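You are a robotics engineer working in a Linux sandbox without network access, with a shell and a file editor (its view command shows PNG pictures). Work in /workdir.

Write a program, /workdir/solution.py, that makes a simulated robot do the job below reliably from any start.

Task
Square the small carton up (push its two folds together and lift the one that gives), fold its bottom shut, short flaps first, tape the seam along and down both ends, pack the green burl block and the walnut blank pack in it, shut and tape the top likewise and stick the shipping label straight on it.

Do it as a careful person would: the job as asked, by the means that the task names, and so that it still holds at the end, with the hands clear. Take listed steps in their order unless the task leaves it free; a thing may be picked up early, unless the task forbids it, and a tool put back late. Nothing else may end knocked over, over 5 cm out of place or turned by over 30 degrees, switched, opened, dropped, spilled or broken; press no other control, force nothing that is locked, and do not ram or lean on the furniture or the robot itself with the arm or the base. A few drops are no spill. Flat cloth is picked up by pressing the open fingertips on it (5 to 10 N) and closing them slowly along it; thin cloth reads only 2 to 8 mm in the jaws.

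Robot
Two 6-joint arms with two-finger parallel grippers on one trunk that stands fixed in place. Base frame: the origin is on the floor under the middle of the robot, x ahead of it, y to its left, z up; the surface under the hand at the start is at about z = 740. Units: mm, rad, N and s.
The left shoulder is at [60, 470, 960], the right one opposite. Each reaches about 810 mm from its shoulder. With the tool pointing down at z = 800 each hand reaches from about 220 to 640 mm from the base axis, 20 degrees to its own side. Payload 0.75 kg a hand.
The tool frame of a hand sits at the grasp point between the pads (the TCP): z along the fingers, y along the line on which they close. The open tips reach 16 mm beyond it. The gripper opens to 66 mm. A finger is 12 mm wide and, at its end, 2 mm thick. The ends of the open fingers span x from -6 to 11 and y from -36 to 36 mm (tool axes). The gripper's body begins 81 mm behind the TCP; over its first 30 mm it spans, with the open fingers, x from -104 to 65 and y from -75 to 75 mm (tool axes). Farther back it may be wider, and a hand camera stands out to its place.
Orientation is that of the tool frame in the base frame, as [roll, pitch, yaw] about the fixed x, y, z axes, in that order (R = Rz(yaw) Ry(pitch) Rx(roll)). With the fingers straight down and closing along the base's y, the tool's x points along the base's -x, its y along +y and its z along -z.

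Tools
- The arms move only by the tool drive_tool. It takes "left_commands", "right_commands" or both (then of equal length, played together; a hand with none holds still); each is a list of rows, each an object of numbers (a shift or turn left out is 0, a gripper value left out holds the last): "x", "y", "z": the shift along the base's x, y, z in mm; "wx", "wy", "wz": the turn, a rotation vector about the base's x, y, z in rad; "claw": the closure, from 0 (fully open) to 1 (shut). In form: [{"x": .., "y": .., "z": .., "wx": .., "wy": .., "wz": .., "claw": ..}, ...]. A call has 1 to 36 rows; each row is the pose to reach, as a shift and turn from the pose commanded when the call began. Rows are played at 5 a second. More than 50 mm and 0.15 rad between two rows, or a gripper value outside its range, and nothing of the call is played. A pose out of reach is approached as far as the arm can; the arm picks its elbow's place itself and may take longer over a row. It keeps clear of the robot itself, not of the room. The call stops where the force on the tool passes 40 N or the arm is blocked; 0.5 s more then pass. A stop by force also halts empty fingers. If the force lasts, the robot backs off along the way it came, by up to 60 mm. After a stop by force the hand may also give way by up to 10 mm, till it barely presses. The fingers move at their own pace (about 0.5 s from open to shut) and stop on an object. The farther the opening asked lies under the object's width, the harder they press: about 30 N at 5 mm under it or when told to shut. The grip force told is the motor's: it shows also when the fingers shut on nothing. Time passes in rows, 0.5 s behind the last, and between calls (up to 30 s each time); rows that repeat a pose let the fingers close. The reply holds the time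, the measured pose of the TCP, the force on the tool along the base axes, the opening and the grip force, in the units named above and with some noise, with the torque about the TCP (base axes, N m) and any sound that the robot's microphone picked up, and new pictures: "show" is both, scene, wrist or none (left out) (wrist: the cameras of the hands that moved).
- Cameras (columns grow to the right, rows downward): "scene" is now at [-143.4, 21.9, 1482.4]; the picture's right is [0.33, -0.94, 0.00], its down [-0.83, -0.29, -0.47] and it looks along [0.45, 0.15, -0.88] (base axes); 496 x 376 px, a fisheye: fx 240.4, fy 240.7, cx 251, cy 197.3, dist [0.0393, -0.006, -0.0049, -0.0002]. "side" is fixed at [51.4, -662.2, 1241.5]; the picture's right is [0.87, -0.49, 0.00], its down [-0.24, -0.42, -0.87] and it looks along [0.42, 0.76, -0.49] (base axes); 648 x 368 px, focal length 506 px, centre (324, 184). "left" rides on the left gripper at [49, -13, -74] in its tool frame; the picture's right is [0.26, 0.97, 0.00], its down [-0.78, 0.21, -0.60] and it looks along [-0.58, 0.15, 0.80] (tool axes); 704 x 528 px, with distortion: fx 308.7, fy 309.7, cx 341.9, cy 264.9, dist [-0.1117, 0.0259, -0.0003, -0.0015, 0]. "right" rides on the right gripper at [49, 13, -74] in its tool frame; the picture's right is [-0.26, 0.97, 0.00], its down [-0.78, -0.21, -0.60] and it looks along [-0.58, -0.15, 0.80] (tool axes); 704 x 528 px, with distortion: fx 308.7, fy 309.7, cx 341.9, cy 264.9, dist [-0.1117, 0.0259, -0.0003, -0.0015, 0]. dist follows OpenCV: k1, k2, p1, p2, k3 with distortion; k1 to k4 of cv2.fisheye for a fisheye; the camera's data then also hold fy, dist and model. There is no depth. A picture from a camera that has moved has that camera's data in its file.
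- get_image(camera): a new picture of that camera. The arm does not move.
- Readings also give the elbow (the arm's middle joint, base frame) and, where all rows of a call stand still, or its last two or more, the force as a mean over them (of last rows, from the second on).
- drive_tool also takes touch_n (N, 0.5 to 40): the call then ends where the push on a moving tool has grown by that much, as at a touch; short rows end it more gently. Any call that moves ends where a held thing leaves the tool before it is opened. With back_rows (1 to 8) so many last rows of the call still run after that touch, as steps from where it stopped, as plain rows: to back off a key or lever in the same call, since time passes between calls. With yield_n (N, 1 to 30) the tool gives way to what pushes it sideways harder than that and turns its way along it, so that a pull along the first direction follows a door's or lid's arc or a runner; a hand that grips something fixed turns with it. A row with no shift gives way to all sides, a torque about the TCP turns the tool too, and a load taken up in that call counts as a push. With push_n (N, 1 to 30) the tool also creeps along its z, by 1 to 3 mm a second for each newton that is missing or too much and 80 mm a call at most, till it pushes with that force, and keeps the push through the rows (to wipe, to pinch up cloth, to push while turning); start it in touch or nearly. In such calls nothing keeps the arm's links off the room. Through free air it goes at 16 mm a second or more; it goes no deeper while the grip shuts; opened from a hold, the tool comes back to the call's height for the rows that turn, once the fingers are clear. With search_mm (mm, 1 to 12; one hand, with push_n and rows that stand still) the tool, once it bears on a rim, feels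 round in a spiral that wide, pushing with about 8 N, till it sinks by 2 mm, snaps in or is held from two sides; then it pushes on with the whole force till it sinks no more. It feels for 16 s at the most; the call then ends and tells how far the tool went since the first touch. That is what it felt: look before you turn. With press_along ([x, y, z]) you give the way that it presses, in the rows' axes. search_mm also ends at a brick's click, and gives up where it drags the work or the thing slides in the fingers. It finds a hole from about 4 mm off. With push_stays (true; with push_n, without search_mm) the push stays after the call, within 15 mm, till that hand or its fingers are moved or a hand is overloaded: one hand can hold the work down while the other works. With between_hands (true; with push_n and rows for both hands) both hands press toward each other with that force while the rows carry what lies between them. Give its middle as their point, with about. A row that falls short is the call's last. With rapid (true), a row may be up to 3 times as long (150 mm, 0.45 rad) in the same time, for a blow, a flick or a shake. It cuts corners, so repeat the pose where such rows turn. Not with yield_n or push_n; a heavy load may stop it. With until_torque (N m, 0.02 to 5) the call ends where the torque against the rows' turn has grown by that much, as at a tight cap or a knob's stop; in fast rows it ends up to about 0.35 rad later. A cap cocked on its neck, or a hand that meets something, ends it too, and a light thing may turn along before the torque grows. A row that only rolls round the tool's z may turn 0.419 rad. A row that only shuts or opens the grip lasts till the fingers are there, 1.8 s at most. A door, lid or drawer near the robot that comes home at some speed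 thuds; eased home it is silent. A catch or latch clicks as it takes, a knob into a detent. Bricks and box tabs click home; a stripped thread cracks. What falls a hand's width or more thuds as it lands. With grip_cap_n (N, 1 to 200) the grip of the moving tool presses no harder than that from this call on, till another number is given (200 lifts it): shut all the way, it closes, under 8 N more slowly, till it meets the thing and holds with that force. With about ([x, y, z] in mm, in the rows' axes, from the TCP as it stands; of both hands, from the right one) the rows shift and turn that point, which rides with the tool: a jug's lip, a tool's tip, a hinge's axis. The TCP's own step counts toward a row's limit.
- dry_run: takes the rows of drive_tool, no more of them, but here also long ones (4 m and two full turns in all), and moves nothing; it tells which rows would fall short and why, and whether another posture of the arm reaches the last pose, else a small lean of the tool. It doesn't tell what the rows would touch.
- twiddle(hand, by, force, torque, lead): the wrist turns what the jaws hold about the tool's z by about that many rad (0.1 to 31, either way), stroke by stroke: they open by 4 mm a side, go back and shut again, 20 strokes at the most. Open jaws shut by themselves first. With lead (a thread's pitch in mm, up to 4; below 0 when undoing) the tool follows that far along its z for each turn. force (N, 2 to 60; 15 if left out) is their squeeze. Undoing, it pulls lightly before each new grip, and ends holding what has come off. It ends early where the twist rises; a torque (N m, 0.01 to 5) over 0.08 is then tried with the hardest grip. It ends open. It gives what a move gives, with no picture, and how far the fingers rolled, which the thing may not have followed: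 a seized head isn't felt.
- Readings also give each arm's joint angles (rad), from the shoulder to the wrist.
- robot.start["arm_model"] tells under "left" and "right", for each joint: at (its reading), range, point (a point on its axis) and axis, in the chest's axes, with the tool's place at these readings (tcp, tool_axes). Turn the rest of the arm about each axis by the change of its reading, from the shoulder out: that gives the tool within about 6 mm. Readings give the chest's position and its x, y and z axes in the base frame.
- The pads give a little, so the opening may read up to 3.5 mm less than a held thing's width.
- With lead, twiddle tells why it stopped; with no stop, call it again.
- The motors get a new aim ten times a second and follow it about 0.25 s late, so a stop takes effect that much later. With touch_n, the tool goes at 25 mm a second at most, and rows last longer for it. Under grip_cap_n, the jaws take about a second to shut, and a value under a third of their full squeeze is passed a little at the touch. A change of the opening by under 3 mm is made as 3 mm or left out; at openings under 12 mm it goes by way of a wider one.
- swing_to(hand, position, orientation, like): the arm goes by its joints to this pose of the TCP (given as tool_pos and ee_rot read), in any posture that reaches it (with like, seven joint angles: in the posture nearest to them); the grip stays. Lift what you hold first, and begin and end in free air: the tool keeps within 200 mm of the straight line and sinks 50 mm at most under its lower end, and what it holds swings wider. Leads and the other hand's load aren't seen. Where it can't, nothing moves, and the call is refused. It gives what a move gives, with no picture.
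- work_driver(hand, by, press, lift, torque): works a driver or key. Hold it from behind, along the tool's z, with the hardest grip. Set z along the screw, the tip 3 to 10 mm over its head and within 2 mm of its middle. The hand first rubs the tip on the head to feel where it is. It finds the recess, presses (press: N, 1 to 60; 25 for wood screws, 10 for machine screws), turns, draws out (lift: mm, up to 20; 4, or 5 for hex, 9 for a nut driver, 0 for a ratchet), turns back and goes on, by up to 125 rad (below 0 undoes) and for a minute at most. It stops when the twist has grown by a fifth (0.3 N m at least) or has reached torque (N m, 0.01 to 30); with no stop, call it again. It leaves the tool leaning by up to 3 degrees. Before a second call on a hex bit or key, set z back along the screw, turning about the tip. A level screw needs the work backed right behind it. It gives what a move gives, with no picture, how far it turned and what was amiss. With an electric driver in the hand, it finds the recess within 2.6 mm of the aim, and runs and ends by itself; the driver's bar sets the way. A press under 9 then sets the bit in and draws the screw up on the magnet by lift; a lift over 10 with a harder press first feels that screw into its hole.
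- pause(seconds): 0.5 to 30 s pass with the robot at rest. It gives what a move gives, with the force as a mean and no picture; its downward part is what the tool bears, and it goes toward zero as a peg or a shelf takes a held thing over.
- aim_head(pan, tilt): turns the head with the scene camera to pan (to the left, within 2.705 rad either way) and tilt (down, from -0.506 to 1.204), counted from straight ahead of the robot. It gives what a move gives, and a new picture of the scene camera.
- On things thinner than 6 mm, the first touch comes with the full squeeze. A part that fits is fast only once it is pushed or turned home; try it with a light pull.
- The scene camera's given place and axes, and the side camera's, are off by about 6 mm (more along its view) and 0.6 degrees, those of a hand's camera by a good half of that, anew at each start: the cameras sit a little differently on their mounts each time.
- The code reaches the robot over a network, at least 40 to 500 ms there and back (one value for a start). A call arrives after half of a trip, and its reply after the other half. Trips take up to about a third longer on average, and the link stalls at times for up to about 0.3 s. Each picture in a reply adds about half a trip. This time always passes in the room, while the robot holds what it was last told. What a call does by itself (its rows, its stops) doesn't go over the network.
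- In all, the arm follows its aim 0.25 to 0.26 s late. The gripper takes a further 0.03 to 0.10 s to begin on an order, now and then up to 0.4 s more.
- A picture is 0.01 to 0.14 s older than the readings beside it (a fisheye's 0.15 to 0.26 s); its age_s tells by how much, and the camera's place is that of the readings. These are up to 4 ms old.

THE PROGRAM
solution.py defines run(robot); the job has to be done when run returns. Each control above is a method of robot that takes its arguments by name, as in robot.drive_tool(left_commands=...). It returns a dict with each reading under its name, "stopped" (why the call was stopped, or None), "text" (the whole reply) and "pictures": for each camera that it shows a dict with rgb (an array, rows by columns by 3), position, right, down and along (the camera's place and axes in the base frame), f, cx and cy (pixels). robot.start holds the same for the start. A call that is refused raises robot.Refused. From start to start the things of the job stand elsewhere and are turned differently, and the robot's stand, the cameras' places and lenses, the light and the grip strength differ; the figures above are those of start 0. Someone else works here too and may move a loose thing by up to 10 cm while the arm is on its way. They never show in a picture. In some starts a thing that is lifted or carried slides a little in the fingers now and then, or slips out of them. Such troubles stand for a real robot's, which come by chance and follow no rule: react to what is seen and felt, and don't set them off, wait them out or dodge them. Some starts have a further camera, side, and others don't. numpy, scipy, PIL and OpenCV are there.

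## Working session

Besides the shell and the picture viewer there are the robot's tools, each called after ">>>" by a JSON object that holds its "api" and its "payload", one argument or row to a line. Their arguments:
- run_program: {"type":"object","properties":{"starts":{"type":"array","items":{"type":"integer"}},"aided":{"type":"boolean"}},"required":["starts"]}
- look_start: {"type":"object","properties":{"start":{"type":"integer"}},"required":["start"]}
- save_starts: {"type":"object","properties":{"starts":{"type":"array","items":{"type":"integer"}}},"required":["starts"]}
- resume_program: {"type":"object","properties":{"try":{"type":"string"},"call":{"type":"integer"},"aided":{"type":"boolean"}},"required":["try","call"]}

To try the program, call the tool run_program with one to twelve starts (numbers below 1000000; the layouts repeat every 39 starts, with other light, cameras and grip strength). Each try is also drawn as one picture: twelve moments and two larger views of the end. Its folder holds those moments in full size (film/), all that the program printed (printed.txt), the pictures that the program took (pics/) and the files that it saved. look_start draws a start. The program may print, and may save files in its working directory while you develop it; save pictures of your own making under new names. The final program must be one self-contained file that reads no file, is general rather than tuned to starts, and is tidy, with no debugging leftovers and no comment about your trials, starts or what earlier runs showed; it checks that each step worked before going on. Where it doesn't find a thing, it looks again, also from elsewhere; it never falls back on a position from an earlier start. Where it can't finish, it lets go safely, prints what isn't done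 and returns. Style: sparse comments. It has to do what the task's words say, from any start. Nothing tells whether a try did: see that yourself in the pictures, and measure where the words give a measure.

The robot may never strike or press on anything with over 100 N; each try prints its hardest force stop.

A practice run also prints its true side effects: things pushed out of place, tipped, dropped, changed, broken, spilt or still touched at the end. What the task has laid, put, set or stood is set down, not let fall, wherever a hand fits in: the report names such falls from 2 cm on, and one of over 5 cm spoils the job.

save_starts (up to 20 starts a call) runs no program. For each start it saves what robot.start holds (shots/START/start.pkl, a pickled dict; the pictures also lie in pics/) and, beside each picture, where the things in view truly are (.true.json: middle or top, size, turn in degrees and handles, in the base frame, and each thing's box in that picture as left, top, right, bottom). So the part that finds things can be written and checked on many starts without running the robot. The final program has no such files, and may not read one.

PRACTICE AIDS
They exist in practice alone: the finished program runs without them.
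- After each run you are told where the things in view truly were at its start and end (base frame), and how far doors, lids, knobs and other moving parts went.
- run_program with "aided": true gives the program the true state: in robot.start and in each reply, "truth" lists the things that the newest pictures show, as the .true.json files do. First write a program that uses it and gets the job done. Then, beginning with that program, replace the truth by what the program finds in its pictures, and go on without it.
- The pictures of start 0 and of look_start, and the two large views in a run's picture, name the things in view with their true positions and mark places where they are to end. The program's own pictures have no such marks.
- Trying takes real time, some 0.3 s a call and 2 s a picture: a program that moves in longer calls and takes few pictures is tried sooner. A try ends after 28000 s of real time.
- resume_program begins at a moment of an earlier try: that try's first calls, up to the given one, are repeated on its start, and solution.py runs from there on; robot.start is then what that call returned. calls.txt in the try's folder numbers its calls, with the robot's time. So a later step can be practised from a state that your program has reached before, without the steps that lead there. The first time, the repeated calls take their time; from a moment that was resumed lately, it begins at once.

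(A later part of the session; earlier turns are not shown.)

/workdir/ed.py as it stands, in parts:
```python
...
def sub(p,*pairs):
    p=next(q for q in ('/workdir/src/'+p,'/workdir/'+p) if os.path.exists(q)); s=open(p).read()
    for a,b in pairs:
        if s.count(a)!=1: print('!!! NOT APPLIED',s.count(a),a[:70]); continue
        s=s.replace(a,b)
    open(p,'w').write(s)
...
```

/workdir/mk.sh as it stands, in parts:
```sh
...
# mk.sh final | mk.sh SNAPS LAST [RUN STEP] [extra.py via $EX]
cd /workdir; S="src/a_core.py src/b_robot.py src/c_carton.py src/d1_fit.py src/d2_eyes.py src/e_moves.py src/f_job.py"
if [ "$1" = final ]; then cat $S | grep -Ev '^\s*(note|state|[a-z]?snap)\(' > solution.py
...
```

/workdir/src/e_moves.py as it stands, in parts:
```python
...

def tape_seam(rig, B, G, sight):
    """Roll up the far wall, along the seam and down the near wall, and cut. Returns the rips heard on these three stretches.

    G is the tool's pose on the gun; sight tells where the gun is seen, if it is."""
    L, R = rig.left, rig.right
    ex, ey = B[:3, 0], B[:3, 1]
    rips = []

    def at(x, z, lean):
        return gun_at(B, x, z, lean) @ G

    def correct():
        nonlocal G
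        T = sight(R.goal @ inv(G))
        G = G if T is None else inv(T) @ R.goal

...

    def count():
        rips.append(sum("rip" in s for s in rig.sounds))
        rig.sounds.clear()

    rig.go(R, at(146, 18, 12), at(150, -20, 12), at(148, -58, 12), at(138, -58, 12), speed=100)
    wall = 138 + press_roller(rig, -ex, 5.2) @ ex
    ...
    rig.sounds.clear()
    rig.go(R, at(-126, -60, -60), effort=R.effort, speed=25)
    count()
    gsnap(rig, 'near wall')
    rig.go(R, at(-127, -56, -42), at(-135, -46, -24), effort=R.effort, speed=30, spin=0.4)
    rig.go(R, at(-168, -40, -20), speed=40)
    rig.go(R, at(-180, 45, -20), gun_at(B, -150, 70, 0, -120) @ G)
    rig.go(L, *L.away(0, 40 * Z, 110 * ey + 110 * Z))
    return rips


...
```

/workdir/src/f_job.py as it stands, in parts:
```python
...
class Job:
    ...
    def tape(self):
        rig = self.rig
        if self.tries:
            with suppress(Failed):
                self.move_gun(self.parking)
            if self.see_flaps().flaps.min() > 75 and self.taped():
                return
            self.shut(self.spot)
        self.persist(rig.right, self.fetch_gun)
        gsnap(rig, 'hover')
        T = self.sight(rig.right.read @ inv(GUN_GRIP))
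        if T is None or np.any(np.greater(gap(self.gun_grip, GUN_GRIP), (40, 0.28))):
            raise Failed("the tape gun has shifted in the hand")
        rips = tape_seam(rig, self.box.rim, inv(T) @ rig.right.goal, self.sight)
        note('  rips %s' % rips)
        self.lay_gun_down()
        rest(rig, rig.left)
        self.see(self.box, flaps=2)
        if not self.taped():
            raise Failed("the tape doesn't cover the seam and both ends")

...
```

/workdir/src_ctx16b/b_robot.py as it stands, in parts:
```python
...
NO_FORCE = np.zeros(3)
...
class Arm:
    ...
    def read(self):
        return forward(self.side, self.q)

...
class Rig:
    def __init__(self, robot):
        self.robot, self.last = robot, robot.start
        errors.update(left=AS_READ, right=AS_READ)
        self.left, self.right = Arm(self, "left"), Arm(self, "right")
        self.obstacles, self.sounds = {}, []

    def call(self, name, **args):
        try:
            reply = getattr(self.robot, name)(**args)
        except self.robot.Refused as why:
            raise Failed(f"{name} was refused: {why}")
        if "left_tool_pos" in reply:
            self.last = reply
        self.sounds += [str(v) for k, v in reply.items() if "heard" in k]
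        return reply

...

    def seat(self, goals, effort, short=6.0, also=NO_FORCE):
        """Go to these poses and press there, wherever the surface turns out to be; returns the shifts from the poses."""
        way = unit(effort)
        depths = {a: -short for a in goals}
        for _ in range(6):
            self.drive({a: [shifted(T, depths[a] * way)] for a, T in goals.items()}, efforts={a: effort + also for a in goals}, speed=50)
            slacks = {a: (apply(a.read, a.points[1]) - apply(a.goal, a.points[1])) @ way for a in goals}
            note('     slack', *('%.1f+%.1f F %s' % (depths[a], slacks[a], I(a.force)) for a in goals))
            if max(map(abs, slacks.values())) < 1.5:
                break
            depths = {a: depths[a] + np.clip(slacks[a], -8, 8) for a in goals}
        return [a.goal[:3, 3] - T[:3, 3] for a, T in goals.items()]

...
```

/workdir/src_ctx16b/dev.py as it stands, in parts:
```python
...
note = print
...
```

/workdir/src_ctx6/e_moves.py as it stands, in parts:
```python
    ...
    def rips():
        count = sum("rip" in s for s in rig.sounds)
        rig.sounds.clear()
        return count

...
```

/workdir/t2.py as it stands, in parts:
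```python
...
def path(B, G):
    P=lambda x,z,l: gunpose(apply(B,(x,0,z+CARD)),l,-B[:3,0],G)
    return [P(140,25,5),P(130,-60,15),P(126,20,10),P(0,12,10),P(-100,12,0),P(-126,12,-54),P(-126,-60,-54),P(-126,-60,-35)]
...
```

```bash
cd /workdir && cat src/d1_fit.py src/d2_eyes.py
```

```text
STEP = 0.5
CORNERS = np.array([(a, b, c) for a in (-1, 1) for b in (-1, 1) for c in (-1, 1)], float)


def pieces(a, b, n):
    p = np.linspace(a, b, n + 1)
    return np.stack([p[:-1], p[1:]], 1)


def outline(points, counts):
    """Short pieces along a closed polygon; a side with a count of 0 is left out."""
    return np.vstack([pieces(a, b, n) for a, b, n in zip(points, np.roll(points, -1, 0), counts) if n])


def rectangle(T, hx, hy, counts, z=0.0):
    return outline(apply(T, [(-hx, -hy, z), (hx, -hy, z), (hx, hy, z), (-hx, hy, z)]), counts)


def circle(T, centre, r, n):
    a = np.linspace(0, 2 * math.pi, n, endpoint=False)
    return outline(apply(T, np.column_stack([np.cos(a), np.sin(a), 0 * a]) * r * (1 + 3.3 / n ** 2) + centre), [1] * n)


def screened(eye, points, solids):
    """Which points lie behind one of the boxes, each a pose and half sizes."""
    out = np.zeros(len(points), bool)
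    for T, half in solids:
        o, p = apply(inv(T), eye), apply(inv(T), points)
        d = p - o + 1e-9
        a, b = (-half - o) / d, (half - o) / d
        enter, leave = np.minimum(a, b).max(1), np.maximum(a, b).min(1)
        out |= (enter < leave) & (enter < 1 - 4 / np.linalg.norm(d, axis=1))
    return out


class View(Camera):
    """A picture in which models are fitted by their edges."""

    def __init__(self, picture, mount=np.eye(4)):
        super().__init__(picture)
        self.T = self.T @ mount
        self.image = self.rgb.astype(np.float32) / 160
        self.hidden = np.zeros(self.rgb.shape[:2], np.float32)

    def balance(self, shade):
        """Measure the colours against the table's. Red that has burnt out is judged by green and blue."""
        self.image /= shade
        red, green, blue = self.image.transpose(2, 0, 1)
        red[:] = np.maximum(red, (self.rgb[..., 0] > 246) * green * np.sqrt(green / (blue + 1e-3)))

    def hide(self, points):
        """Leave out what lies behind the hull of these points."""
        cv2.fillConvexPoly(self.hidden, cv2.convexHull(np.int32(self.project(points).clip(-999, 1999))), 1)

    def sample(self, image, px, border=0):
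        flat = px.reshape(len(px), -1, 2).astype(np.float32)
        out = cv2.remap(image, flat, None, cv2.INTER_LINEAR, borderMode=cv2.BORDER_CONSTANT, borderValue=(border,) * 3)
        return out.reshape(px.shape[:-1] + image.shape[2:])

    def shows(self, points, test):
        """The share of these points, as far as they are in sight, whose colour passes the test."""
        px = self.project(np.reshape(points, (1, -1, 3)))
        seen = self.sample(self.hidden, px, 1) < 0.5
        return np.sum(seen * (test(self.sample(self.image, px)) > 0.3)) / max(seen.sum(), seen.size / 3)

    def responses(self, ends, reach, gate):
        """For each piece, how much of an edge the picture shows at offsets across it (0 to 1), and where it is hidden."""
        along = ends[:, 1] - ends[:, 0]
        normal = along[:, ::-1] * (1, -1) / (np.linalg.norm(along, axis=1, keepdims=True) + 1e-9)
        offsets = np.arange(-reach - 2, reach + 2 + STEP, STEP)
        px = ends[:, :1, None] + np.linspace(0.06, 0.94, 8)[:, None, None] * along[:, None, None] + offsets[:, None] * normal[:, None, None]
        colour = self.sample(self.image, px).mean(1)
        a, b = colour[:, 2:-6], colour[:, 6:-2]
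        rise = np.linalg.norm(b - a, axis=2) + 1e-3
        d = np.log((b + 0.05) / (a + 0.05))
        contrast = np.sqrt(d.mean(2) ** 2 + 9 * d.var(2)) * gate(colour[:, :-8], colour[:, 8:]) / 0.045
        contrast = ndimage.maximum_filter1d(contrast, 3, axis=1) ** 2
        hidden = ndimage.maximum_filter1d(self.sample(self.hidden, px, 1).max(1), 5, axis=1)[:, 4:-4] > 0.3
        return (rise / ndimage.maximum_filter1d(rise, 9, axis=1)) ** 2 * contrast / (contrast + 1), hidden, normal

    def fit(self, model, guess, spread, gate):
        """The parameters near guess at which the model's edges lie on the picture's, and the share of them found.

        model gives pieces of edges (in space, or seen by a camera of its own), their weights and boxes that may hide them."""
        guess, spread = np.array(guess, float), np.array(spread, float)
        x, rng = guess, np.random.default_rng(0)
        for width, starts in ((1, 8), (0.8, 6), (0.5, 3), (0.25, 2), (0.1, 1)):
            edges, weights, solids = model(x)
            weights = np.broadcast_to(weights, len(edges))
            use = (weights > 0) & ~screened(self.T[:3, 3], edges.mean(1), solids)
            ends = self.project(edges[use])
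            slopes = np.stack([self.project(model(x + d)[0][use].mean(1)) - self.project(edges[use].mean(1)) for d in np.diag(spread / 20)], -1) * 20
            reach = int(np.clip(np.percentile(np.linalg.norm(slopes, axis=(1, 2)), 90) * 2.2 * width + 3, 4, 75))
            response, hidden, normal = self.responses(ends, reach, gate)
            slopes = np.einsum("ni,nij->nj", normal, slopes)
            weight = weights[use] * np.clip(np.linalg.norm(ends[:, 1] - ends[:, 0], axis=1) / 6, 0, 1)
            table = np.where(hidden, 0.3, response) * weight[:, None]
            step = search(table, slopes / STEP, (x - guess) / spread, width, rng, starts)
            x = x + step * spread
        at = np.arange(len(table)), np.clip(np.rint(slopes @ step / STEP + reach / STEP).astype(int), 0, table.shape[1] - 1)
        shown = weight * ~hidden[at]
        return x, float(ndimage.maximum_filter1d(response, 3, axis=1)[at] @ shown / (shown.sum() + 2))

    def sightings(self, model, T, reach=3):
        """Rows of: a point on an edge of the model, the pixel at which it shows, the edge's normal there and a weight."""
        edges, _, solids = model[0](T)
        edges = edges[~screened(self.T[:3, 3], edges.mean(1), solids)]
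        ends, middles = self.project(edges), edges.mean(1)
        response, hidden, normal = self.responses(ends, reach, model[1])
        weight = response.max(1) * ~hidden.any(1) * np.clip(np.linalg.norm(ends[:, 1] - ends[:, 0], axis=1) / 10, 0, 1)
        pixels = self.project(middles) + normal * (response.argmax(1) * STEP - reach)[:, None]
        return np.column_stack([middles, pixels, normal, weight])[weight > 0.3]

    def misses(self, T, sightings):
        """By how many pixels a camera at T would see these edges elsewhere."""
        return ((self.pixels(apply(inv(T), sightings[:, :3])) - sightings[:, 3:5]) * sightings[:, 5:7]).sum(1) * sightings[:, 7]

    def locate(self, model, T, spread, pivot=np.zeros(3)):
        """The nudge that brings the camera to where it sees the model at T as the picture shows it."""
        return self.fit(lambda x: model[0](self.T @ inv(nudged(self.T, x, pivot)) @ T), np.zeros(6), spread, model[1])


def nudged(T, x, pivot=np.zeros(3)):
    """T shifted along and turned (in degrees) about its own axes through this point."""
    return T @ pose(pivot + x[:3], from_rotvec(np.radians(x[3:6]))) @ pose(-pivot)


def search(table, slopes, offset, width, rng, starts):
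    """The step that moves all rows of the table onto their highest values, found by narrowing down random tries."""
    n, size = table.shape
    rows = np.arange(n) * size

    def scores(tries, blur):
        smooth = ndimage.gaussian_filter1d(ndimage.maximum_filter1d(table, 1 + 2 * int(blur / 2), axis=1), max(blur / 2, 0.6), axis=1).ravel()
        d = np.clip(tries @ slopes.T + size // 2, 0, size - 1.001)
        i = d.astype(int)
        return (smooth[rows + i] * (1 + i - d) + smooth[rows + i + 1] * (d - i)).sum(1) - 0.25 * ((tries + offset) ** 2).sum(1)

    def narrow(mean, root):
        for _ in range(12):
            tries = mean + rng.standard_normal((500, len(mean))) @ root.T
            best = tries[np.argsort(scores(tries, np.median(np.linalg.norm(slopes @ root, axis=1)) * 0.25))[-40:]]
            mean, root = best.mean(0), np.linalg.cholesky(np.cov(best.T).reshape(root.shape) + 0.12 * root @ root.T)
        return mean

    ends = np.array([narrow(rng.standard_normal(len(offset)) * width * (k > 0), np.eye(len(offset)) * width * (0.7 if k else 1.2)) for k in range(starts)])
    return ends[scores(ends, 2).argmax()]


def tint(colour):
    """Red and blue against green, whatever the brightness."""
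    c = np.log(colour + 0.05)
    return np.stack([c[..., 0] - c[..., 1], c[..., 2] - c[..., 1]], -1)


def like(colour, wanted, width):
    return np.exp(-0.5 * ((tint(colour) - wanted) ** 2).sum(-1) / width ** 2)


PLATFORM = np.array([(-242, -605, 833), (178, -605, 833), (178, 605, 833), (-242, 605, 833)], float)
WOOD, GREY, RED, ORANGE = vec(0, 0), vec(-0.18, 0.31), vec(0.83, 0.13), vec(0.26, -0.57)
BLOCKS = {"green burl block": (vec(120, 45, 34), vec(-0.75, -0.03), 0.2), "walnut blank pack": (vec(130, 44, 22), vec(0.23, -0.11), 0.07)}
LABEL, LABEL_Z = vec(114, 76), 815.0
ROLL, ROLLER, ROLLER_R = vec(39, 8, 29), vec(141.5, -50.5, 29), 12.0
CELL = 4.0
ARM_SPREAD = vec(*np.radians([1, 1, 1, 3, 3, 3]), 8, 8, 5)


def grid(us, vs):
    return np.array([(u, v) for u in us for v in vs], float)


def ring(centre, r):
    a = np.linspace(0, 2 * math.pi, 10, endpoint=False)
    return np.column_stack([np.cos(a), np.sin(a)]) * r + centre


def on(T, points, z=0.0):
    return apply(T, np.column_stack([points, np.full(len(points), z)]))


def orange(colour):
    return like(colour, ORANGE, 0.2)


def white(colour):
    return like(colour, GREY, 0.15) * np.clip((colour.mean(-1) - 1.05) / 0.25, 0, 1)


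def match(view, z, area, turns, marks, pad=70):
    """The place and turn at which a pattern shows best in a level plane, and how well (0 to 1).

    A mark holds a map over the picture, the points where it is high and those where it is low."""
    xs, ys = (np.arange(a - pad * CELL, b + pad * CELL, CELL) for a, b in area)
    px = view.project(np.stack([*np.meshgrid(xs, ys, indexing="ij"), np.full((len(xs), len(ys)), z)], -1))
    maps = [view.sample(m.astype(np.float32), px) for m, _, _ in marks]
    best = (-1.0,)
    for yaw in turns:
        def mean(m, points):
            cells = np.rint(np.reshape(points, (-1, 2)) @ rz(math.radians(yaw))[:2, :2].T / CELL).astype(int) + pad
            return sum(m[i:i + len(xs) - 2 * pad, j:j + len(ys) - 2 * pad] for i, j in cells) / max(len(cells), 1)

        score = np.prod([np.clip(mean(m, high) - mean(m, low), 0, 1) + 0.1 for m, (_, high, low) in zip(maps, marks)], 0)
        i, j = np.unravel_index(score.argmax(), score.shape)
        best = max(best, (score[i, j] ** (1 / len(marks)) - 0.1, xs[i + pad], ys[j + pad], yaw))
    return best[1:], best[0]


def find_table_edge(view):
    xs, ys = np.arange(200, 400, 2.0), np.arange(-600, 200, 10.0)
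    colour = np.median(view.sample(view.image, view.project(np.stack([*np.meshgrid(xs, ys, indexing="ij"), np.full((len(xs), len(ys)), TABLE)], -1))), 1)
    return xs[np.argmax((like(colour, WOOD, 0.1) > 0.5) & (colour.mean(1) > 0.78))]


def block_model(name):
    """A model is a pair: what gives its edges at a pose, and what tells whether two colours may meet at one."""
    size, shade, width = BLOCKS[name]
    hx, hy, h = size / (2, 2, 1)

    def edges(T):
        posts = [pieces(*apply(T, [(s * hx, t * hy, 0), (s * hx, t * hy, h)]), 1) for s, t in grid((-1, 1), (-1, 1))]
        return np.vstack([rectangle(T, hx, hy, (5, 2, 5, 2), z) for z in (0, h)] + posts), 1, [(T @ pose(h / 2 * Z), size / 2 - 1)]

    def gate(a, b):
        return np.max([like(a, shade, width * 1.5), like(b, shade, width * 1.5), np.abs(like(a, WOOD, 0.1) - like(b, WOOD, 0.1))], 0) * 0.5

    return edges, gate


def label_model():
    return lambda T: (rectangle(T, *LABEL / 2, (6, 4, 6, 4)), 1, []), lambda a, b: np.clip(white(b) - white(a), 0, 1) * 0.3


def gun_model():
    def edges(T):
        roll, hub = [circle(T, ROLL + z * Z, 54, 12) for z in (-24, 24)], circle(T, ROLL + 25 * Z, 38, 10)
        handle = [rectangle(T @ pose((-87, -17, 29)), 66, 11, (4, 0, 4, 1), z) for z in (-12, 12)]
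        solids = [(T @ pose(ROLL, rot(Z, t)), vec(49, 19, 23)) for t in (0, 45, 90, 135)] + [(T @ pose((-87, -17, 29)), vec(65, 10, 11))]
        return np.vstack([*roll, hub, *handle]), 1, solids

    return edges, lambda a, b: np.max([like(c, shade, 0.2) for c in (a, b) for shade in (RED, ORANGE)], 0) * 0.3


def untaped(a, b):
    return np.maximum(orange(a), orange(b)) < 0.4


def card_colour(a, b):
    return np.maximum(like(a, WOOD, 0.12), like(b, WOOD, 0.12)) * untaped(a, b)


def seam_model():
    def edges(T):
        return np.vstack([rectangle(T @ pose((0, s * FLAP / 2, CARD)), LONG / 2 - 3, FLAP / 2 - 0.5, (12, 6, 12, 6)) for s in (1, -1)]), 1, []

    return edges, lambda a, b: like(b, WOOD, 0.12) * np.clip(b.mean(-1) * 3 - 1.6, 0, 1) * untaped(a, b)


def flat_model():
    hx, left, right = DEEP / 2 + FLAP, LONG / 2, -LONG / 2 - SHORT
    half = np.array([(DEEP / 2, right, 12), (DEEP / 2, right + 3, 12), (hx, right + 3, 12), (hx, left - SHORT, 12),
                     (hx, left - SHORT, CARD), (hx, left - 3, CARD), (hx, left - 3, 7), (DEEP / 2, left - 3, 7), (DEEP / 2, left, 7)])
    counts = [0, 3, 8, 0, 5, 0, 3, 0]
    edges = outline(np.vstack([half, half[::-1] * (-1, 1, 1)]), counts + [4] + counts[::-1] + [4])
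    return lambda T: (apply(T, edges), 1, []), lambda a, b: like(b, WOOD, 0.1) * (b.mean(-1) > a.mean(-1)) * 1.5


def finger_model(side):
    """The outline of the open fingers as the hand's own camera sees it."""
    lines = [(((x, 33 * s, -40), (-2, 33 * s, 12)), ((10.2, 38 * s, 10), (16, 52 * s, -20))) for s, x in ((SIGN[side], -5.7), (-SIGN[side], -13.1))]
    edges = np.vstack([pieces(*line, 6) for pair in lines for line in pair])
    return lambda T: (apply(T, edges), 1, []), lambda a, b: (np.minimum(a, b).mean(-1) < 0.45) * (np.maximum(a, b).mean(-1) > 0.4) * 0.3


def fit_level(view, model, guess, z, least, spread=(5, 5, 5)):
    x, found = view.fit(lambda x: model[0](placed(*x[:2], z, x[2])), guess, spread, model[1])
    return placed(*x[:2], z, x[2]) if found > least else None


def find_block(view, name, floor, area=((200, 640), (-350, 520))):
    size, shade, width = BLOCKS[name]
    own, light = like(view.image, shade, width) * (view.image.mean(2) > 0.3), white(view.image)
    ends = grid(size[0] / 2 - vec(32, 20, 8), (-12, 0, 12))
    guess, score = match(view, floor + size[2], area, range(-90, 90, 10),
                         [(own, ends, []), (own, -ends, []), (light, grid((-10, 0, 10), (-12, 0, 12)), grid((-10, 10), (-34, 34)))], 20)
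    return fit_level(view, block_model(name), guess, floor, 0.25) if score > 0.35 else None


def block_colour(name):
    _, shade, width = BLOCKS[name]
    return lambda colour: like(colour, shade, 1.6 * width) * (like(colour, WOOD, 0.08) < 0.5)


def block_seen_at(view, name, A):
    size = BLOCKS[name][0]
    end = grid(size[0] / 2 - vec(22, 14, 6), (-15, 0, 15))
    shares = [view.shows(on(A, s * end, size[2]), block_colour(name)) for s in (1, -1)]
    note('   block shows', I(np.array(shares) * 100))
    return min(shares) > 0.6


def block_inside(view, name, B):
    share = view.shows(on(B, grid(range(-96, 97, 8), range(-64, 65, 8)), 30 - DEEP), block_colour(name))
    note('   inside', name, '%.2f' % share)
    return share > 0.08


def find_label(view):
    light = white(view.image)
    dark = like(view.image, GREY, 0.12) * (view.image.mean(2) < 0.9)
    hx, hy = LABEL / 2
    side = grid((-20, 0, 20, 40), (hy + 9,))
    guess, score = match(view, LABEL_Z, ((380, 760), (-200, 450)), range(-70, 71, 5),
                         [(light, grid((-50, -25, 0, 25, 50), (-32, 0, 32)), []), (dark, side, []), (dark, side * (1, -1), []), (dark, grid((hx + 12,), (-25, 0, 25)), [])], 24)
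    return fit_level(view, label_model(), guess, LABEL_Z, 0.4) if score > 0.35 else None


def prism(points, *heights):
    return np.vstack([on(np.eye(4), np.array(points, float), z) for z in heights])


# The gun lies on its side plate; after a fall it may stand on its belly, back or head, or lie on its other side.
GUN_RESTS = [pose(z * Z, rot(Y, -pitch) @ rot(X, roll)) @ pose(-29 * Z)
             for z, pitch, roll in ((29, 0, 0), (45.6, 6.7, 90), (49, 20.5, -90), (87, -48, -90), (29, 0, 180))]
HANDLE, REEL = prism(grid((-150, -25), (-25, -9)), 18, 41), prism(ring(ROLL[:2], 53), 7, 52)
NOSE = prism([(70, -36), (137, -61), (150, -53)], 8, 50)
PLATE = prism([(-38, 25), (-38, -30), (148, -52), (140, -28), (50, 25)], 1)
HUBS = [prism(ring(ROLL[:2], 36), z) for z in (4, 54)]


def gun_cover(view, A, colours):
    """For the gun's red and for its orange parts at A: how many pixels are in sight, and how many of them have that colour."""
    eye = apply(inv(A), view.T[:3, 3])
    groups = [[(HANDLE, 1)], [(REEL, 2), (HUBS[int(eye[2] > 29)], 1)], [(NOSE, 2)]]
    parts = sum(sorted(groups, key=lambda group: -np.linalg.norm(group[0][0].mean(0) - eye)), []) + [(PLATE, 0)] * int(eye[2] < 0)
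    px = view.project(apply(A, np.vstack([points for points, _ in parts]))).clip(-999, 1999)
    drawn = np.zeros(view.hidden.shape, np.uint8)
    for part, (_, k) in zip(np.split(px, np.cumsum([len(points) for points, _ in parts])), parts):
        cv2.fillConvexPoly(drawn, cv2.convexHull(np.int32(part * 8)), k, shift=3)
    x, y, w, h = cv2.boundingRect(drawn)
    at = np.s_[y:y + h, x:x + w]
    masks = [(drawn[at] == k) & (view.hidden[at] == 0) for k in (1, 2)]
    return np.array([(mask.sum(), colour[at][mask].sum()) for mask, colour in zip(masks, colours)])


def gun_colours(view):
    """Where the picture is red and where it shows tape, which its sheen may pale."""
    red = like(view.image, RED, 0.28) > 0.3
    pale = (tint(view.image)[..., 0] > 0.08) & (view.image.mean(2) > 0.8) & ~ndimage.maximum_filter(red, 7)
    return red, ndimage.binary_closing(red | pale | (orange(view.image) > 0.3), np.ones((7, 7))) & ~red


def climb(score, x, steps):
    """The best score near x and its place, found by ever shorter steps."""
    top = score(x), tuple(x)
    for step in steps:
        while (new := max((score(p), tuple(p)) for p in top[1] + step * np.vstack([np.eye(len(x)), -np.eye(len(x))])))[0] > top[0]:
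            top = new
    return top


def find_gun(view):
    colours, disc = gun_colours(view), np.vstack([ring((0, 0), r) for r in (15, 35, 55)])
    (*middle, _), score = match(view, TABLE + 40, ((200, 900), (-980, 60)), [0], [(colour > view.hidden, disc, []) for colour in colours], 15)
    eye = view.T[:3, 3]

    def at(x, rest):
        return placed(*x[:2], TABLE, x[2]) @ rest

    def gain(rest):
        return lambda x: gun_cover(view, at(x, rest), colours).sum(0) @ (-0.5, 1)

    fits = []
    for rest in GUN_RESTS if score > 0.08 else ():
        p = middle + (eye[:2] - middle) * (apply(rest, 29 * Z)[2] - 30) / (eye[2] - TABLE)
        starts = sorted(((*(p + d), yaw) for d in grid(*[(-36, -12, 12, 36)] * 2) for yaw in range(-180, 180, 20)), key=gain(rest))
        fits += [(*climb(gain(rest), x, (10, 4, 1.5)), rest) for x in starts[-3:]]
    if fits:
        _, guess, rest = max(fits, key=lambda fit: fit[0])
        seen, right = gun_cover(view, at(guess, rest), colours).sum(0)
        edges, gate = gun_model()
        x, found = view.fit(lambda x: edges(at(x, rest)), guess, (4, 4, 3), gate)
        note('   gun', I([max(f[0] for f in fits[k:k + 3]) for k in (0, 3, 6, 9, 12)]), I(100 * right / (seen + 1)), '%.2f' % found, I(at(x, rest)[:2, 3]), '%d' % x[2])
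        return at(x, rest) if found > 0.15 and right > 0.58 * seen + 20 else None


def gun_seen_at(view, A):
    seen, red = gun_cover(view, A, gun_colours(view))[0]
    note('   gun shows', seen, red)
    return red > 0.55 * seen


def tape_shares(view, box):
    """How much of the far end, of the seam and of the near end is seen to be taped."""
    ends = [[(s * (LONG / 2 + CARD), y, z) for y in (-8, 0, 8) for z in (-12, -24, -36, -48)] for s in (1, -1)]
    seam = [(x, y, CARD) for x in range(-100, 101, 10) for y in (-7, 7)]
    return [view.shows(apply(box.rim, points), orange) for points in (ends[0], seam, ends[1])]


def find_flat(view):
    """The frame of the flat carton: under the middle of the wall that lies on the table, y toward the left fold."""
    woody = like(view.image, WOOD, 0.15) > 0.5
    light = np.where(woody, np.clip(np.log(view.image.mean(2) + 0.01) + 2 * tint(view.image)[..., 0], -0.2, 0.3), 0) * 6
    hx, left, right = DEEP / 2 + FLAP, LONG / 2, -LONG / 2 - SHORT
    xs, ys, band = np.linspace(-hx + 12, hx - 12, 10), np.linspace(right + 12, left - 12, 14), vec(7, 14, 30)
    marks = [(light, grid(part, y - s * band), grid(part, y + s * band)) for y, s in ((left, 1), (right, -1)) for part in np.split(xs, 2)]
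    marks += [(light, grid(hx - band, ys), grid(hx + band, ys)), (light, grid(2.5 * band - hx, ys), grid(-hx - band, ys))]
    guess, score = match(view, TABLE + 7, ((280, 600), (-400, 120)), np.arange(-60, 61, 2.5), marks, 82)
    return fit_level(view, flat_model(), guess, TABLE, 0.4, (5, 5, 2)) if score > 0.2 else None


def find_carton(view, box, spread=(16, 16, 6), walls=8, flaps=8):
    """The carton near its expected state, and how well its edges were found."""
    spread = np.concatenate([spread, [walls, 1], np.broadcast_to(flaps, 4)])
    x, found = view.fit(lambda x: Carton(box.stance, x).edges(), box.state, spread, card_colour)
    box = Carton(box.stance, x)
    return box, found + (0.15 * tape_shares(view, box)[1] if box.flaps.min() > 70 else 0)


def find_seam(view, B):
    """Where the rim B seems to be for the hand that rests on it."""
    edges, gate = seam_model()
    x, found = view.fit(lambda x: edges(nudged(B, x, -56 * X)), np.zeros(6), (7, 3.5, 3, 1, 0.7, 0.8), gate)
    note('   close', x, '%.2f' % found)
    return nudged(B, x, -56 * X) if found > 0.5 else B


def drum(T, centre, r, eye, n):
    """The outline of a 48 mm wide drum on the gun as it is seen from eye."""
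    d = apply(inv(T), eye) - centre
    a = math.atan2(d[1], d[0]) + np.linspace(-1, 1, n + 1) * math.acos(r / np.linalg.norm(d[:2]))
    arc = centre + r * np.column_stack([np.cos(a), np.sin(a), 0 * a])
    return outline(apply(T, np.vstack([arc - 24 * Z, arc[::-1] + 24 * Z])), ([1] * n + [4]) * 2)


def sight_gun(view, T, box):
    """The pose of the held gun, which is expected at T."""
    eye, solid = view.T[:3, 3], [(box.frame, vec(LONG, SHORT, DEEP + 2 * CARD) / 2)]

    def model(x):
        W = nudged(T, x, ROLLER)
        edges = np.vstack([drum(W, ROLL, 54, eye, 8), drum(W, ROLLER, ROLLER_R, eye, 3), *(pieces(*apply(W, [(78, -32, z), (130, -58, z)]), 3) for z in (5, 53))])
        return edges, np.ones(len(edges)), solid + [(W @ pose(ROLL), vec(38, 38, 22)), (W @ pose((104, -42, 29), rot(Z, -27)), vec(36, 1, 22))]

    def cover(x):
        W = nudged(T, x, ROLLER)
        inner, outer = (view.sample(tape, view.project(apply(W, [[(u, -50, z) for u in range(20, 150, 12) for z in zs]]))).mean() for zs in ((10, 29, 48), (-4, 62)))
        return inner - outer

    tape = orange(view.image).astype(np.float32)
    start = max((vec(u, 0, z, 0, turn, 0) for u in range(-30, 31, 10) for z in range(-60, 61, 6) for turn in range(-20, 21, 5)), key=cover)
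    x, found = view.fit(model, start * (0.5, 1, 1, 1, 1, 1), (12, 4, 5, 1.5, 4, 1.5), lambda a, b: np.abs(like(a, ORANGE, 0.25) - like(b, ORANGE, 0.25)) * 0.5)
    return nudged(T, x * (1, 0, 1, 0, 1, 0), ROLLER) if found > 0.4 else None


def table_shade(view):
    spots = on(np.eye(4), grid(range(310, 540, 8), range(-700, 200, 8)), TABLE)
    colours = view.sample(view.image, view.project(spots[None]))[0]
    colours = colours[colours.mean(1) > 0.6 * np.percentile(colours.mean(1), 90)]
    unburnt = colours[colours[:, 0] <= max(1.54, np.percentile(colours[:, 0], 10))]
    return np.median(unburnt / unburnt[:, 1:2], 0) * np.median(colours[:, 1])


class Eyes:
    def __init__(self, rig):
        self.rig, self.mount, self.head_known, self.shades = rig, np.eye(4), False, {}
        self.told_mounts = {arm.side: inv(arm.raw) @ Camera(rig.picture(arm.side)).T for arm in (rig.left, rig.right)}
        self.hand_mounts = dict(self.told_mounts)

    def view(self, picture):
        """The head's picture with the robot blanked out."""
        view = View(picture, self.mount)
        view.balance(table_shade(view))
        arms = np.zeros(view.hidden.shape, np.uint8)
        for arm in (self.rig.left, self.rig.right):
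            _, elbow, wrist = forward(arm.side, arm.q, True)
            p, r = arm.balls(arm.q)
            links = np.vstack([np.linspace(shoulder(arm.side), elbow, 9), np.linspace(elbow, wrist, 9)])
            for c, size in zip(np.vstack([p, links]), np.append(r + 22, [55] * 18)):
                cv2.circle(arms, tuple(map(int, view.project(c))), int(size * view.K[0, 0] / np.linalg.norm(c - view.T[:3, 3])) + 1, 1, -1)
        grey = (tint(view.image)[..., 1] > 0.15) & (view.image.mean(2) < 1.1) | (view.image.mean(2) < 0.25)
        view.hidden = ((arms > 0) & grey | (ndimage.maximum_filter(view.rgb.max(2), 3) < 12)).astype(np.float32)
        if self.head_known:
            cv2.fillPoly(view.hidden, [np.rint(view.project(outline(PLATFORM + 2 * X, (10, 30, 10, 30))[:, 0])).astype(np.int32)], 1)
        return view

    def hand_view(self, arm):
        """A hand's picture at half size, with the fingers blanked out."""
        picture = self.rig.picture(arm.side)
        half = {k: picture[k] / 2 - 0.25 * (k[0] == "c") for k in ("f", "fy", "cx", "cy")}
        view = View({**picture, **half, "rgb": cv2.resize(picture["rgb"], None, fx=0.5, fy=0.5, interpolation=cv2.INTER_AREA)})
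        view.q = arm.joints_at(view.T @ inv(self.told_mounts[arm.side]))
        view.T = forward(arm.side, view.q) @ self.hand_mounts[arm.side]
        if arm.side not in self.shades:
            self.shades[arm.side] = 0.94 * table_shade(view)
        view.balance(self.shades[arm.side])
        dark = (view.image.mean(2) < 0.45) & (like(view.image, GREY / 2, 0.2) > 0.3)
        view.hidden = ndimage.maximum_filter(ndimage.minimum_filter(dark, 7), 7).astype(np.float32)
        return view

    def held_gun(self, T, box):
        """While the left hand holds the flaps down, its camera looks along the seam at the gun."""
        view = self.hand_view(self.rig.left)
        view.T = box.rim @ inv(find_seam(view, box.rim)) @ view.T
        return sight_gun(view, T, box)

    def calibrate_head(self, picture):
        """Find how the head camera sits on its mount from the outline of the robot's own platform."""
        view, edges = self.view(picture), outline(PLATFORM, (10, 30, 10, 30))
        shade = np.median(view.sample(view.image, view.project(pieces((100, -300, 833), (100, 300, 833), 30))).reshape(-1, 3), 0)

        def gate(a, b):
            level = np.exp(-(np.log(b.mean(-1) / shade.mean() + 1e-3) / 0.5) ** 4)
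            return level * like(b, tint(shade), 0.07) * np.clip((tint(b) - tint(a))[..., 1] / 0.06, 0, 1)

        x, found = view.locate((lambda T: (apply(T, edges), 1, []), gate), np.eye(4), (4, 4, 7, 0.5, 0.5, 0.5))
        self.mount, self.head_known = nudged(self.mount, x), found > 0.6

    def calibrate_arm(self, side, views, marks):
        """Find the errors of an arm and its camera from its views of things at known places, the first of them the flat carton."""
        def tool(view, x):
            return forward(side, view.q, error=x[:9] * ARM_SPREAD) @ pose(R=from_rotvec(x[9:] * 0.006))

        nudges = []
        for view in views:
            hidden, view.hidden = view.hidden, 0 * view.hidden
            nudges.append(view.locate(finger_model(side), forward(side, view.q), (2, 2, 3.5, 0.3, 0.3, 0.3))[0])
            view.hidden = hidden
        mount, x = nudged(self.hand_mounts[side], np.median(nudges, 0)), np.zeros(12)
        wrist, seen = apply(inv(mount), -HAND * Z), {}
        for view in views:
            nudge, found = view.locate(*marks[0], (7, 7, 7, 3, 3, 3), wrist)
            view.T = nudged(view.T, nudge, wrist)
            if found > 0.5:
                seen[view] = view.sightings(*marks[0], 2)
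        for loss in ("soft_l1", "cauchy", "cauchy"):
            x = least_squares(lambda x: np.concatenate([v.misses(tool(v, x) @ mount, s) for v, s in seen.items()] + [x]), x, loss=loss, f_scale=0.7).x
            for view in views:
                view.T = tool(view, x) @ mount
                seen[view] = np.vstack([view.sightings(*mark) for mark in marks])
        agreeing = [np.sum(np.abs(v.misses(v.T, s)) < 0.7) for v, s in seen.items()]
        note('  calibrated', side, np.degrees(x[:6] * ARM_SPREAD[:6]), x[6:9] * ARM_SPREAD[6:], np.median(nudges, 0)[:3], I(agreeing), I([len(s) for s in seen.values()]))
        if sum(n > 15 for n in agreeing) < 3:
            raise Failed(f"the {side} hand's camera doesn't find the carton")
        errors[side], self.hand_mounts[side] = x[:9] * ARM_SPREAD, pose(R=from_rotvec(x[9:] * 0.006)) @ mount
```

```bash
cd /workdir && cat > /tmp/e2.py <<'E'
import sys; sys.path.insert(0,'/workdir')
from ed import *
sub('b_robot.py',
('self.obstacles, self.sounds = {}, []','self.obstacles = {}'),
('''        self.sounds += [str(v) for k, v in reply.items() if "heard" in k]
''',''),
('short=6.0, also=NO_FORCE)','short=6.0)'),('effort + also','effort'))
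sub('e_moves.py',
(' and cut. Returns the rips heard on these three stretches.',' and cut.'),
('    rips = []\n',''),
('''    def count():
        rips.append(sum("rip" in s for s in rig.sounds))
        rig.sounds.clear()

''',''),
('    return rips\n',''))
p='/workdir/src/e_moves.py'; s=open(p).read()
s=s.replace('    rig.sounds.clear()\n','').replace('    count()\n',''); open(p,'w').write(s)
sub('f_job.py',('rips = tape_seam','tape_seam'),("        note('  rips %s' % rips)\n",''))
E
python3 /tmp/e2.py; grep -n "sounds\|rips\b\|also" src/*.py mock*.py; ./mk.sh 1 11; ./mockall.sh > /tmp/all.txt; ./mf.sh 'FAIL|Error'; wc -l /tmp/all.txt; head -c 600 /tmp/all.txt
```

```text
src/e_moves.py:255:    grips = [hinge @ pose(52 * Z, rot(Z, turn) @ DOWN @ rot(Y, slant)) for slant in (0, -20, 20) for turn in (0, 180)]
src/e_moves.py:256:    return easiest("right", ([way[0] @ G @ pose(-60 * Z)] + [W @ G for W in way] + [way[-1] @ G @ pose(-60 * Z)] for G in grips))
src/e_moves.py:365:    grips = (A @ placed(0, 0, 0, turn) @ block_grip(*hold) for hold in holds for turn in (0, 180))
src/e_moves.py:366:    paths = ([G @ pose(-125 * Z), G, shifted(G, 110 * Z - 20 * X)] for G in grips)
78 /tmp/all.txt
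0 spots [ 352. -115.  -23.] [365. -85. -33.]
0  drew pack/persist/take/draw_out 23;
1 spots [ 352. -115.  -23.] [365. -85. -33.]
1 P green left stand_up/tumble -1; shove[ 355. -175.] turn_over 0; margin right shut_top/shut/fold_short_flaps/approach/travel 1;
2 spots [ 352. -115.  -23.] [365. -85. -33.]
2  shove[ 355. -150.] turn_over 0; drew pack/persist/take/draw_out 23;
3 spots [ 352. -115.  -23.] [365. -85. -33.]
3 P margin right shut_bottom/shut/fold_short_flaps/approach/travel 3; shove[ 335. -150.] turn_over 0;
4 spots [ 352. -115.  -23.] [365. -85. -33.]
4 P green left stand_up/tumble -0
```

```bash
cd /workdir && rm -rf src_ctx17a && cp -r src src_ctx17a; df -h /workdir | tail -1
```

```text
/dev/vda        252G  2.9G   79G   4% /
```

>>> {"api": "run_program", "payload": {
  "starts": [1051,1052,1021,1024,1027,1036,1038,1044,1014,1015,1016,1017],
  "aided": false
}}

```text
start 1051: the program ran to its end; ended at 809 s after 382 calls; force stops 0; side effects: none; picture: runs/095_start1051/film.png
truly, at the start (base frame, mm): small carton middle [464.0, -101.0, 742.0], turned -104.0 degrees; green burl block middle [370.0, 108.0, 757.0], turned 86.0 degrees; small carton inside top [421.0, -90.0, 818.0], turned -104.0 degrees; walnut blank pack middle [427.0, 240.0, 751.0], turned -10.0 degrees; shipping label middle [564.0, 178.0, 815.0], turned -69.0 degrees; maple pen blank middle [397.0, 315.0, 785.0], turned -90.0 degrees; small carton front bottom flap middle [378.0, -79.0, 742.0], turned to 0.0 degrees (shut 90.0, open 0.0); maple pen blank middle [397.0, 360.0, 785.0], turned -90.0 degrees; small carton back bottom flap middle [340.0, -224.0, 751.0], turned to 0.0 degrees (shut 90.0, open 0.0); small carton left bottom flap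 middle [390.0, -45.0, 748.0], turned to 0.0 degrees (shut 90.0, open 0.0); blue sealing ring middle [331.0, 331.0, 767.0], turned -90.0 degrees; small carton right bottom flap middle [335.0, -259.0, 744.0], turned to -0.0 degrees (shut 90.0, open 0.0); small carton left wall middle [473.0, -67.0, 748.0], turned to 2.0 degrees (shut 90.0, open 0.0); small carton back wall middle [426.0, -246.0, 751.0], turned to 178.0 degrees (shut 90.0, open 0.0); maple pen blank middle [397.0, 405.0, 785.0], turned -90.0 degrees; blue sealing ring middle [331.0, 387.0, 767.0], turned -90.0 degrees
truly, at the end (base frame, mm): small carton middle [324.0, -149.0, 792.0], turned 147.0 degrees; green burl block middle [365.0, -83.0, 760.0], turned 57.0 degrees; small carton inside top [366.0, -85.0, 748.0], turned 147.0 degrees; walnut blank pack middle [368.0, -81.0, 788.0], turned -123.0 degrees; shipping label middle [346.0, -104.0, 845.0], turned -123.0 degrees; black dial gauge middle [397.0, 550.0, 787.0], turned -90.0 degrees; inlet valve middle [392.0, 492.0, 774.0], turned -90.0 degrees; blue sealing ring middle [331.0, 387.0, 767.0], turned -90.0 degrees; maple pen blank middle [397.0, 405.0, 785.0], turned -90.0 degrees; maple pen blank middle [397.0, 360.0, 785.0], turned -90.0 degrees; fittings board middle [365.0, 440.0, 755.0], turned -90.0 degrees; blue sealing ring middle [331.0, 331.0, 767.0], turned -90.0 degrees; maple pen blank middle [397.0, 315.0, 785.0], turned -90.0 degrees
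truly, parts that move: small carton front bottom flap turns from 90 (shut) to 0 (open) degrees: 0 at the start, -0.9 to 90.6 on the way, 90 at the end; small carton back bottom flap turns from 90 (shut) to 0 (open) degrees: 0 at the start, 0 to 90.6 on the way, 90 at the end; small carton left bottom flap turns from 90 (shut) to 0 (open) degrees: 0 at the start, 0 to 143.2 on the way, 89.7 at the end; small carton right bottom flap turns from 90 (shut) to 0 (open) degrees: -0 at the start, -0 to 145.4 on the way, 89.7 at the end; small carton left wall turns from 90 (shut) to 0 (open) degrees: 2 at the start, 2 to 135 on the way, 89.3 at the end; small carton back wall turns from 90 (shut) to 0 (open) degrees: 178 at the start, 45 to 178 on the way, 90.7 at the end; small carton left top flap turns from 90 (shut) to 0 (open) degrees: 0 at the start, 0 to 145.9 on the way, 91.7 at the end; small carton front top flap turns from 90 (shut) to 0 (open) degrees: 0 at the start, -73.1 to 90.7 on the way, 90.4 at the end

start 1052: the program ran to its end; ended at 1120 s after 473 calls; force stops 0; side effects: none; picture: runs/095_start1052/film.png
truly, at the start (base frame, mm): small carton middle [438.0, -95.0, 742.0], turned -91.0 degrees; green burl block middle [416.0, 75.0, 757.0], turned 170.0 degrees; small carton inside top [393.0, -95.0, 818.0], turned -91.0 degrees; walnut blank pack middle [405.0, 297.0, 751.0], turned 5.0 degrees; shipping label middle [505.0, 190.0, 815.0], turned -90.0 degrees; small carton left bottom flap middle [353.0, -59.0, 748.0], turned to 0.0 degrees (shut 90.0, open 0.0); small carton front bottom flap middle [349.0, -95.0, 742.0], turned to 0.0 degrees (shut 90.0, open 0.0); small carton left wall middle [438.0,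 -60.0, 748.0], turned to 2.0 degrees (shut 90.0, open 0.0); maple pen blank middle [347.0, 365.0, 785.0], turned -90.0 degrees; small carton back bottom flap middle [347.0, -244.0, 751.0], turned to 0.0 degrees (shut 90.0, open 0.0); label feeder middle [531.0, 190.0, 777.0], turned -90.0 degrees; small carton back wall middle [436.0, -245.0, 751.0], turned to 178.0 degrees (shut 90.0, open 0.0); blue sealing ring middle [281.0, 381.0, 767.0], turned -90.0 degrees; small carton right bottom flap middle [351.0, -280.0, 744.0], turned to -0.0 degrees (shut 90.0, open 0.0); maple pen blank middle [347.0, 410.0, 785.0], turned -90.0 degrees; small carton left top flap middle [523.0, -61.0, 748.0], turned to 0.0 degrees (shut 90.0, open 0.0)
truly, at the end (base frame, mm): small carton middle [325.0, -151.0, 792.0], turned 145.0 degrees; green burl block middle [364.0, -90.0, 760.0], turned 57.0 degrees; small carton inside top [369.0, -88.0, 748.0], turned 145.0 degrees; walnut blank pack middle [367.0, -88.0, 788.0], turned -125.0 degrees; shipping label middle [350.0, -110.0, 845.0], turned -123.0 degrees; maple pen blank middle [347.0, 455.0, 785.0], turned -90.0 degrees; black dial gauge middle [347.0, 600.0, 787.0], turned -90.0 degrees; maple pen blank middle [347.0, 410.0, 785.0], turned -90.0 degrees; inlet valve middle [342.0, 542.0, 774.0], turned -90.0 degrees; maple pen blank middle [347.0, 365.0, 785.0], turned -90.0 degrees; fittings board middle [315.0, 490.0, 755.0], turned -90.0 degrees; red tape gun middle [421.0, -494.0, 769.0], turned 6.0 degrees; chamber lid middle [512.0, 530.0, 760.0], turned -90.0 degrees
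truly, parts that move: small carton left bottom flap turns from 90 (shut) to 0 (open) degrees: 0 at the start, 0 to 143.6 on the way, 89.7 at the end; small carton front bottom flap turns from 90 (shut) to 0 (open) degrees: 0 at the start, -1 to 90.7 on the way, 90 at the end; small carton left wall turns from 90 (shut) to 0 (open) degrees: 2 at the start, 2 to 135 on the way, 89.6 at the end; small carton back bottom flap turns from 90 (shut) to 0 (open) degrees: 0 at the start, 0 to 90.7 on the way, 90 at the end; small carton back wall turns from 90 (shut) to 0 (open) degrees: 178 at the start, 45 to 178 on the way, 90.4 at the end; small carton right bottom flap turns from 90 (shut) to 0 (open) degrees: -0 at the start, -0 to 145.5 on the way, 89.7 at the end; small carton left top flap turns from 90 (shut) to 0 (open) degrees: 0 at the start, 0 to 145.5 on the way, 93.8 at the end; small carton front top flap turns from 90 (shut) to 0 (open) degrees: 0 at the start, -75.2 to 90.8 on the way, 90.6 at the end

start 1021: the program ran to its end; ended at 941 s after 395 calls; force stops 0; side effects: none; picture: runs/095_start1021/film.png
truly, at the start (base frame, mm): small carton middle [406.0, -130.0, 742.0], turned -115.0 degrees; green burl block middle [342.0, 103.0, 757.0], turned -26.0 degrees; small carton inside top [365.0, -112.0, 818.0], turned -115.0 degrees; walnut blank pack middle [395.0, 255.0, 751.0], turned -49.0 degrees; shipping label middle [547.0, 205.0, 815.0], turned -115.0 degrees; small carton left wall middle [420.0, -98.0, 748.0], turned to 2.0 degrees (shut 90.0, open 0.0); small carton left bottom flap middle [343.0, -63.0, 748.0], turned to 0.0 degrees (shut 90.0, open 0.0); small carton front bottom flap middle [325.0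, -93.0, 742.0], turned to 0.0 degrees (shut 90.0, open 0.0); small carton back wall middle [343.0, -267.0, 751.0], turned to 178.0 degrees (shut 90.0, open 0.0); small carton left top flap middle [498.0, -134.0, 748.0], turned to 0.0 degrees (shut 90.0, open 0.0); small carton front top flap middle [486.0, -167.0, 742.0], turned to 0.0 degrees (shut 90.0, open 0.0); small carton back bottom flap middle [262.0, -230.0, 751.0], turned to 0.0 degrees (shut 90.0, open 0.0); small carton back top flap middle [424.0, -304.0, 751.0], turned to 0.0 degrees (shut 90.0, open 0.0); small carton right bottom flap middle [251.0, -263.0, 744.0], turned to -0.0 degrees (shut 90.0, open 0.0); maple pen blank middle [347.0, 365.0, 785.0], turned -90.0 degrees; label feeder middle [571.0, 195.0, 777.0], turned -115.0 degrees
truly, at the end (base frame, mm): small carton middle [317.0, -151.0, 792.0], turned 146.0 degrees; green burl block middle [358.0, -84.0, 760.0], turned 56.0 degrees; small carton inside top [360.0, -87.0, 748.0], turned 146.0 degrees; walnut blank pack middle [357.0, -86.0, 788.0], turned -123.0 degrees; shipping label middle [336.0, -112.0, 845.0], turned -123.0 degrees; maple pen blank middle [347.0, 455.0, 785.0], turned -90.0 degrees; black dial gauge middle [347.0, 600.0, 787.0], turned -90.0 degrees; maple pen blank middle [347.0, 410.0, 785.0], turned -90.0 degrees; inlet valve middle [342.0, 542.0, 774.0], turned -90.0 degrees; blue sealing ring middle [281.0, 381.0, 767.0], turned -90.0 degrees; maple pen blank middle [347.0, 365.0, 785.0], turned -90.0 degrees; fittings board middle [315.0, 490.0, 755.0], turned -90.0 degrees; red tape gun middle [497.0, -504.0, 769.0], turned 31.0 degrees; chamber lid middle [512.0, 530.0, 760.0], turned -90.0 degrees
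truly, parts that move: small carton left wall turns from 90 (shut) to 0 (open) degrees: 2 at the start, 2 to 135 on the way, 90.9 at the end; small carton left bottom flap turns from 90 (shut) to 0 (open) degrees: 0 at the start, 0 to 143.3 on the way, 89.7 at the end; small carton front bottom flap turns from 90 (shut) to 0 (open) degrees: 0 at the start, -0.5 to 90.6 on the way, 90 at the end; small carton back wall turns from 90 (shut) to 0 (open) degrees: 178 at the start, 45 to 178 on the way, 89.1 at the end; small carton left top flap turns from 90 (shut) to 0 (open) degrees: 0 at the start, 0 to 145.3 on the way, 91.8 at the end; small carton front top flap turns from 90 (shut) to 0 (open) degrees: 0 at the start, -74.1 to 90.8 on the way, 90.5 at the end; small carton back bottom flap turns from 90 (shut) to 0 (open) degrees: 0 at the start, -0.4 to 90.5 on the way, 90 at the end; small carton back top flap turns from 90 (shut) to 0 (open) degrees: 0 at the start, -44.5 to 90.6 on the way, 90.4 at the end

start 1024: the program ran to its end; ended at 890 s after 433 calls; force stops 0; side effects: none; picture: runs/095_start1024/film.png
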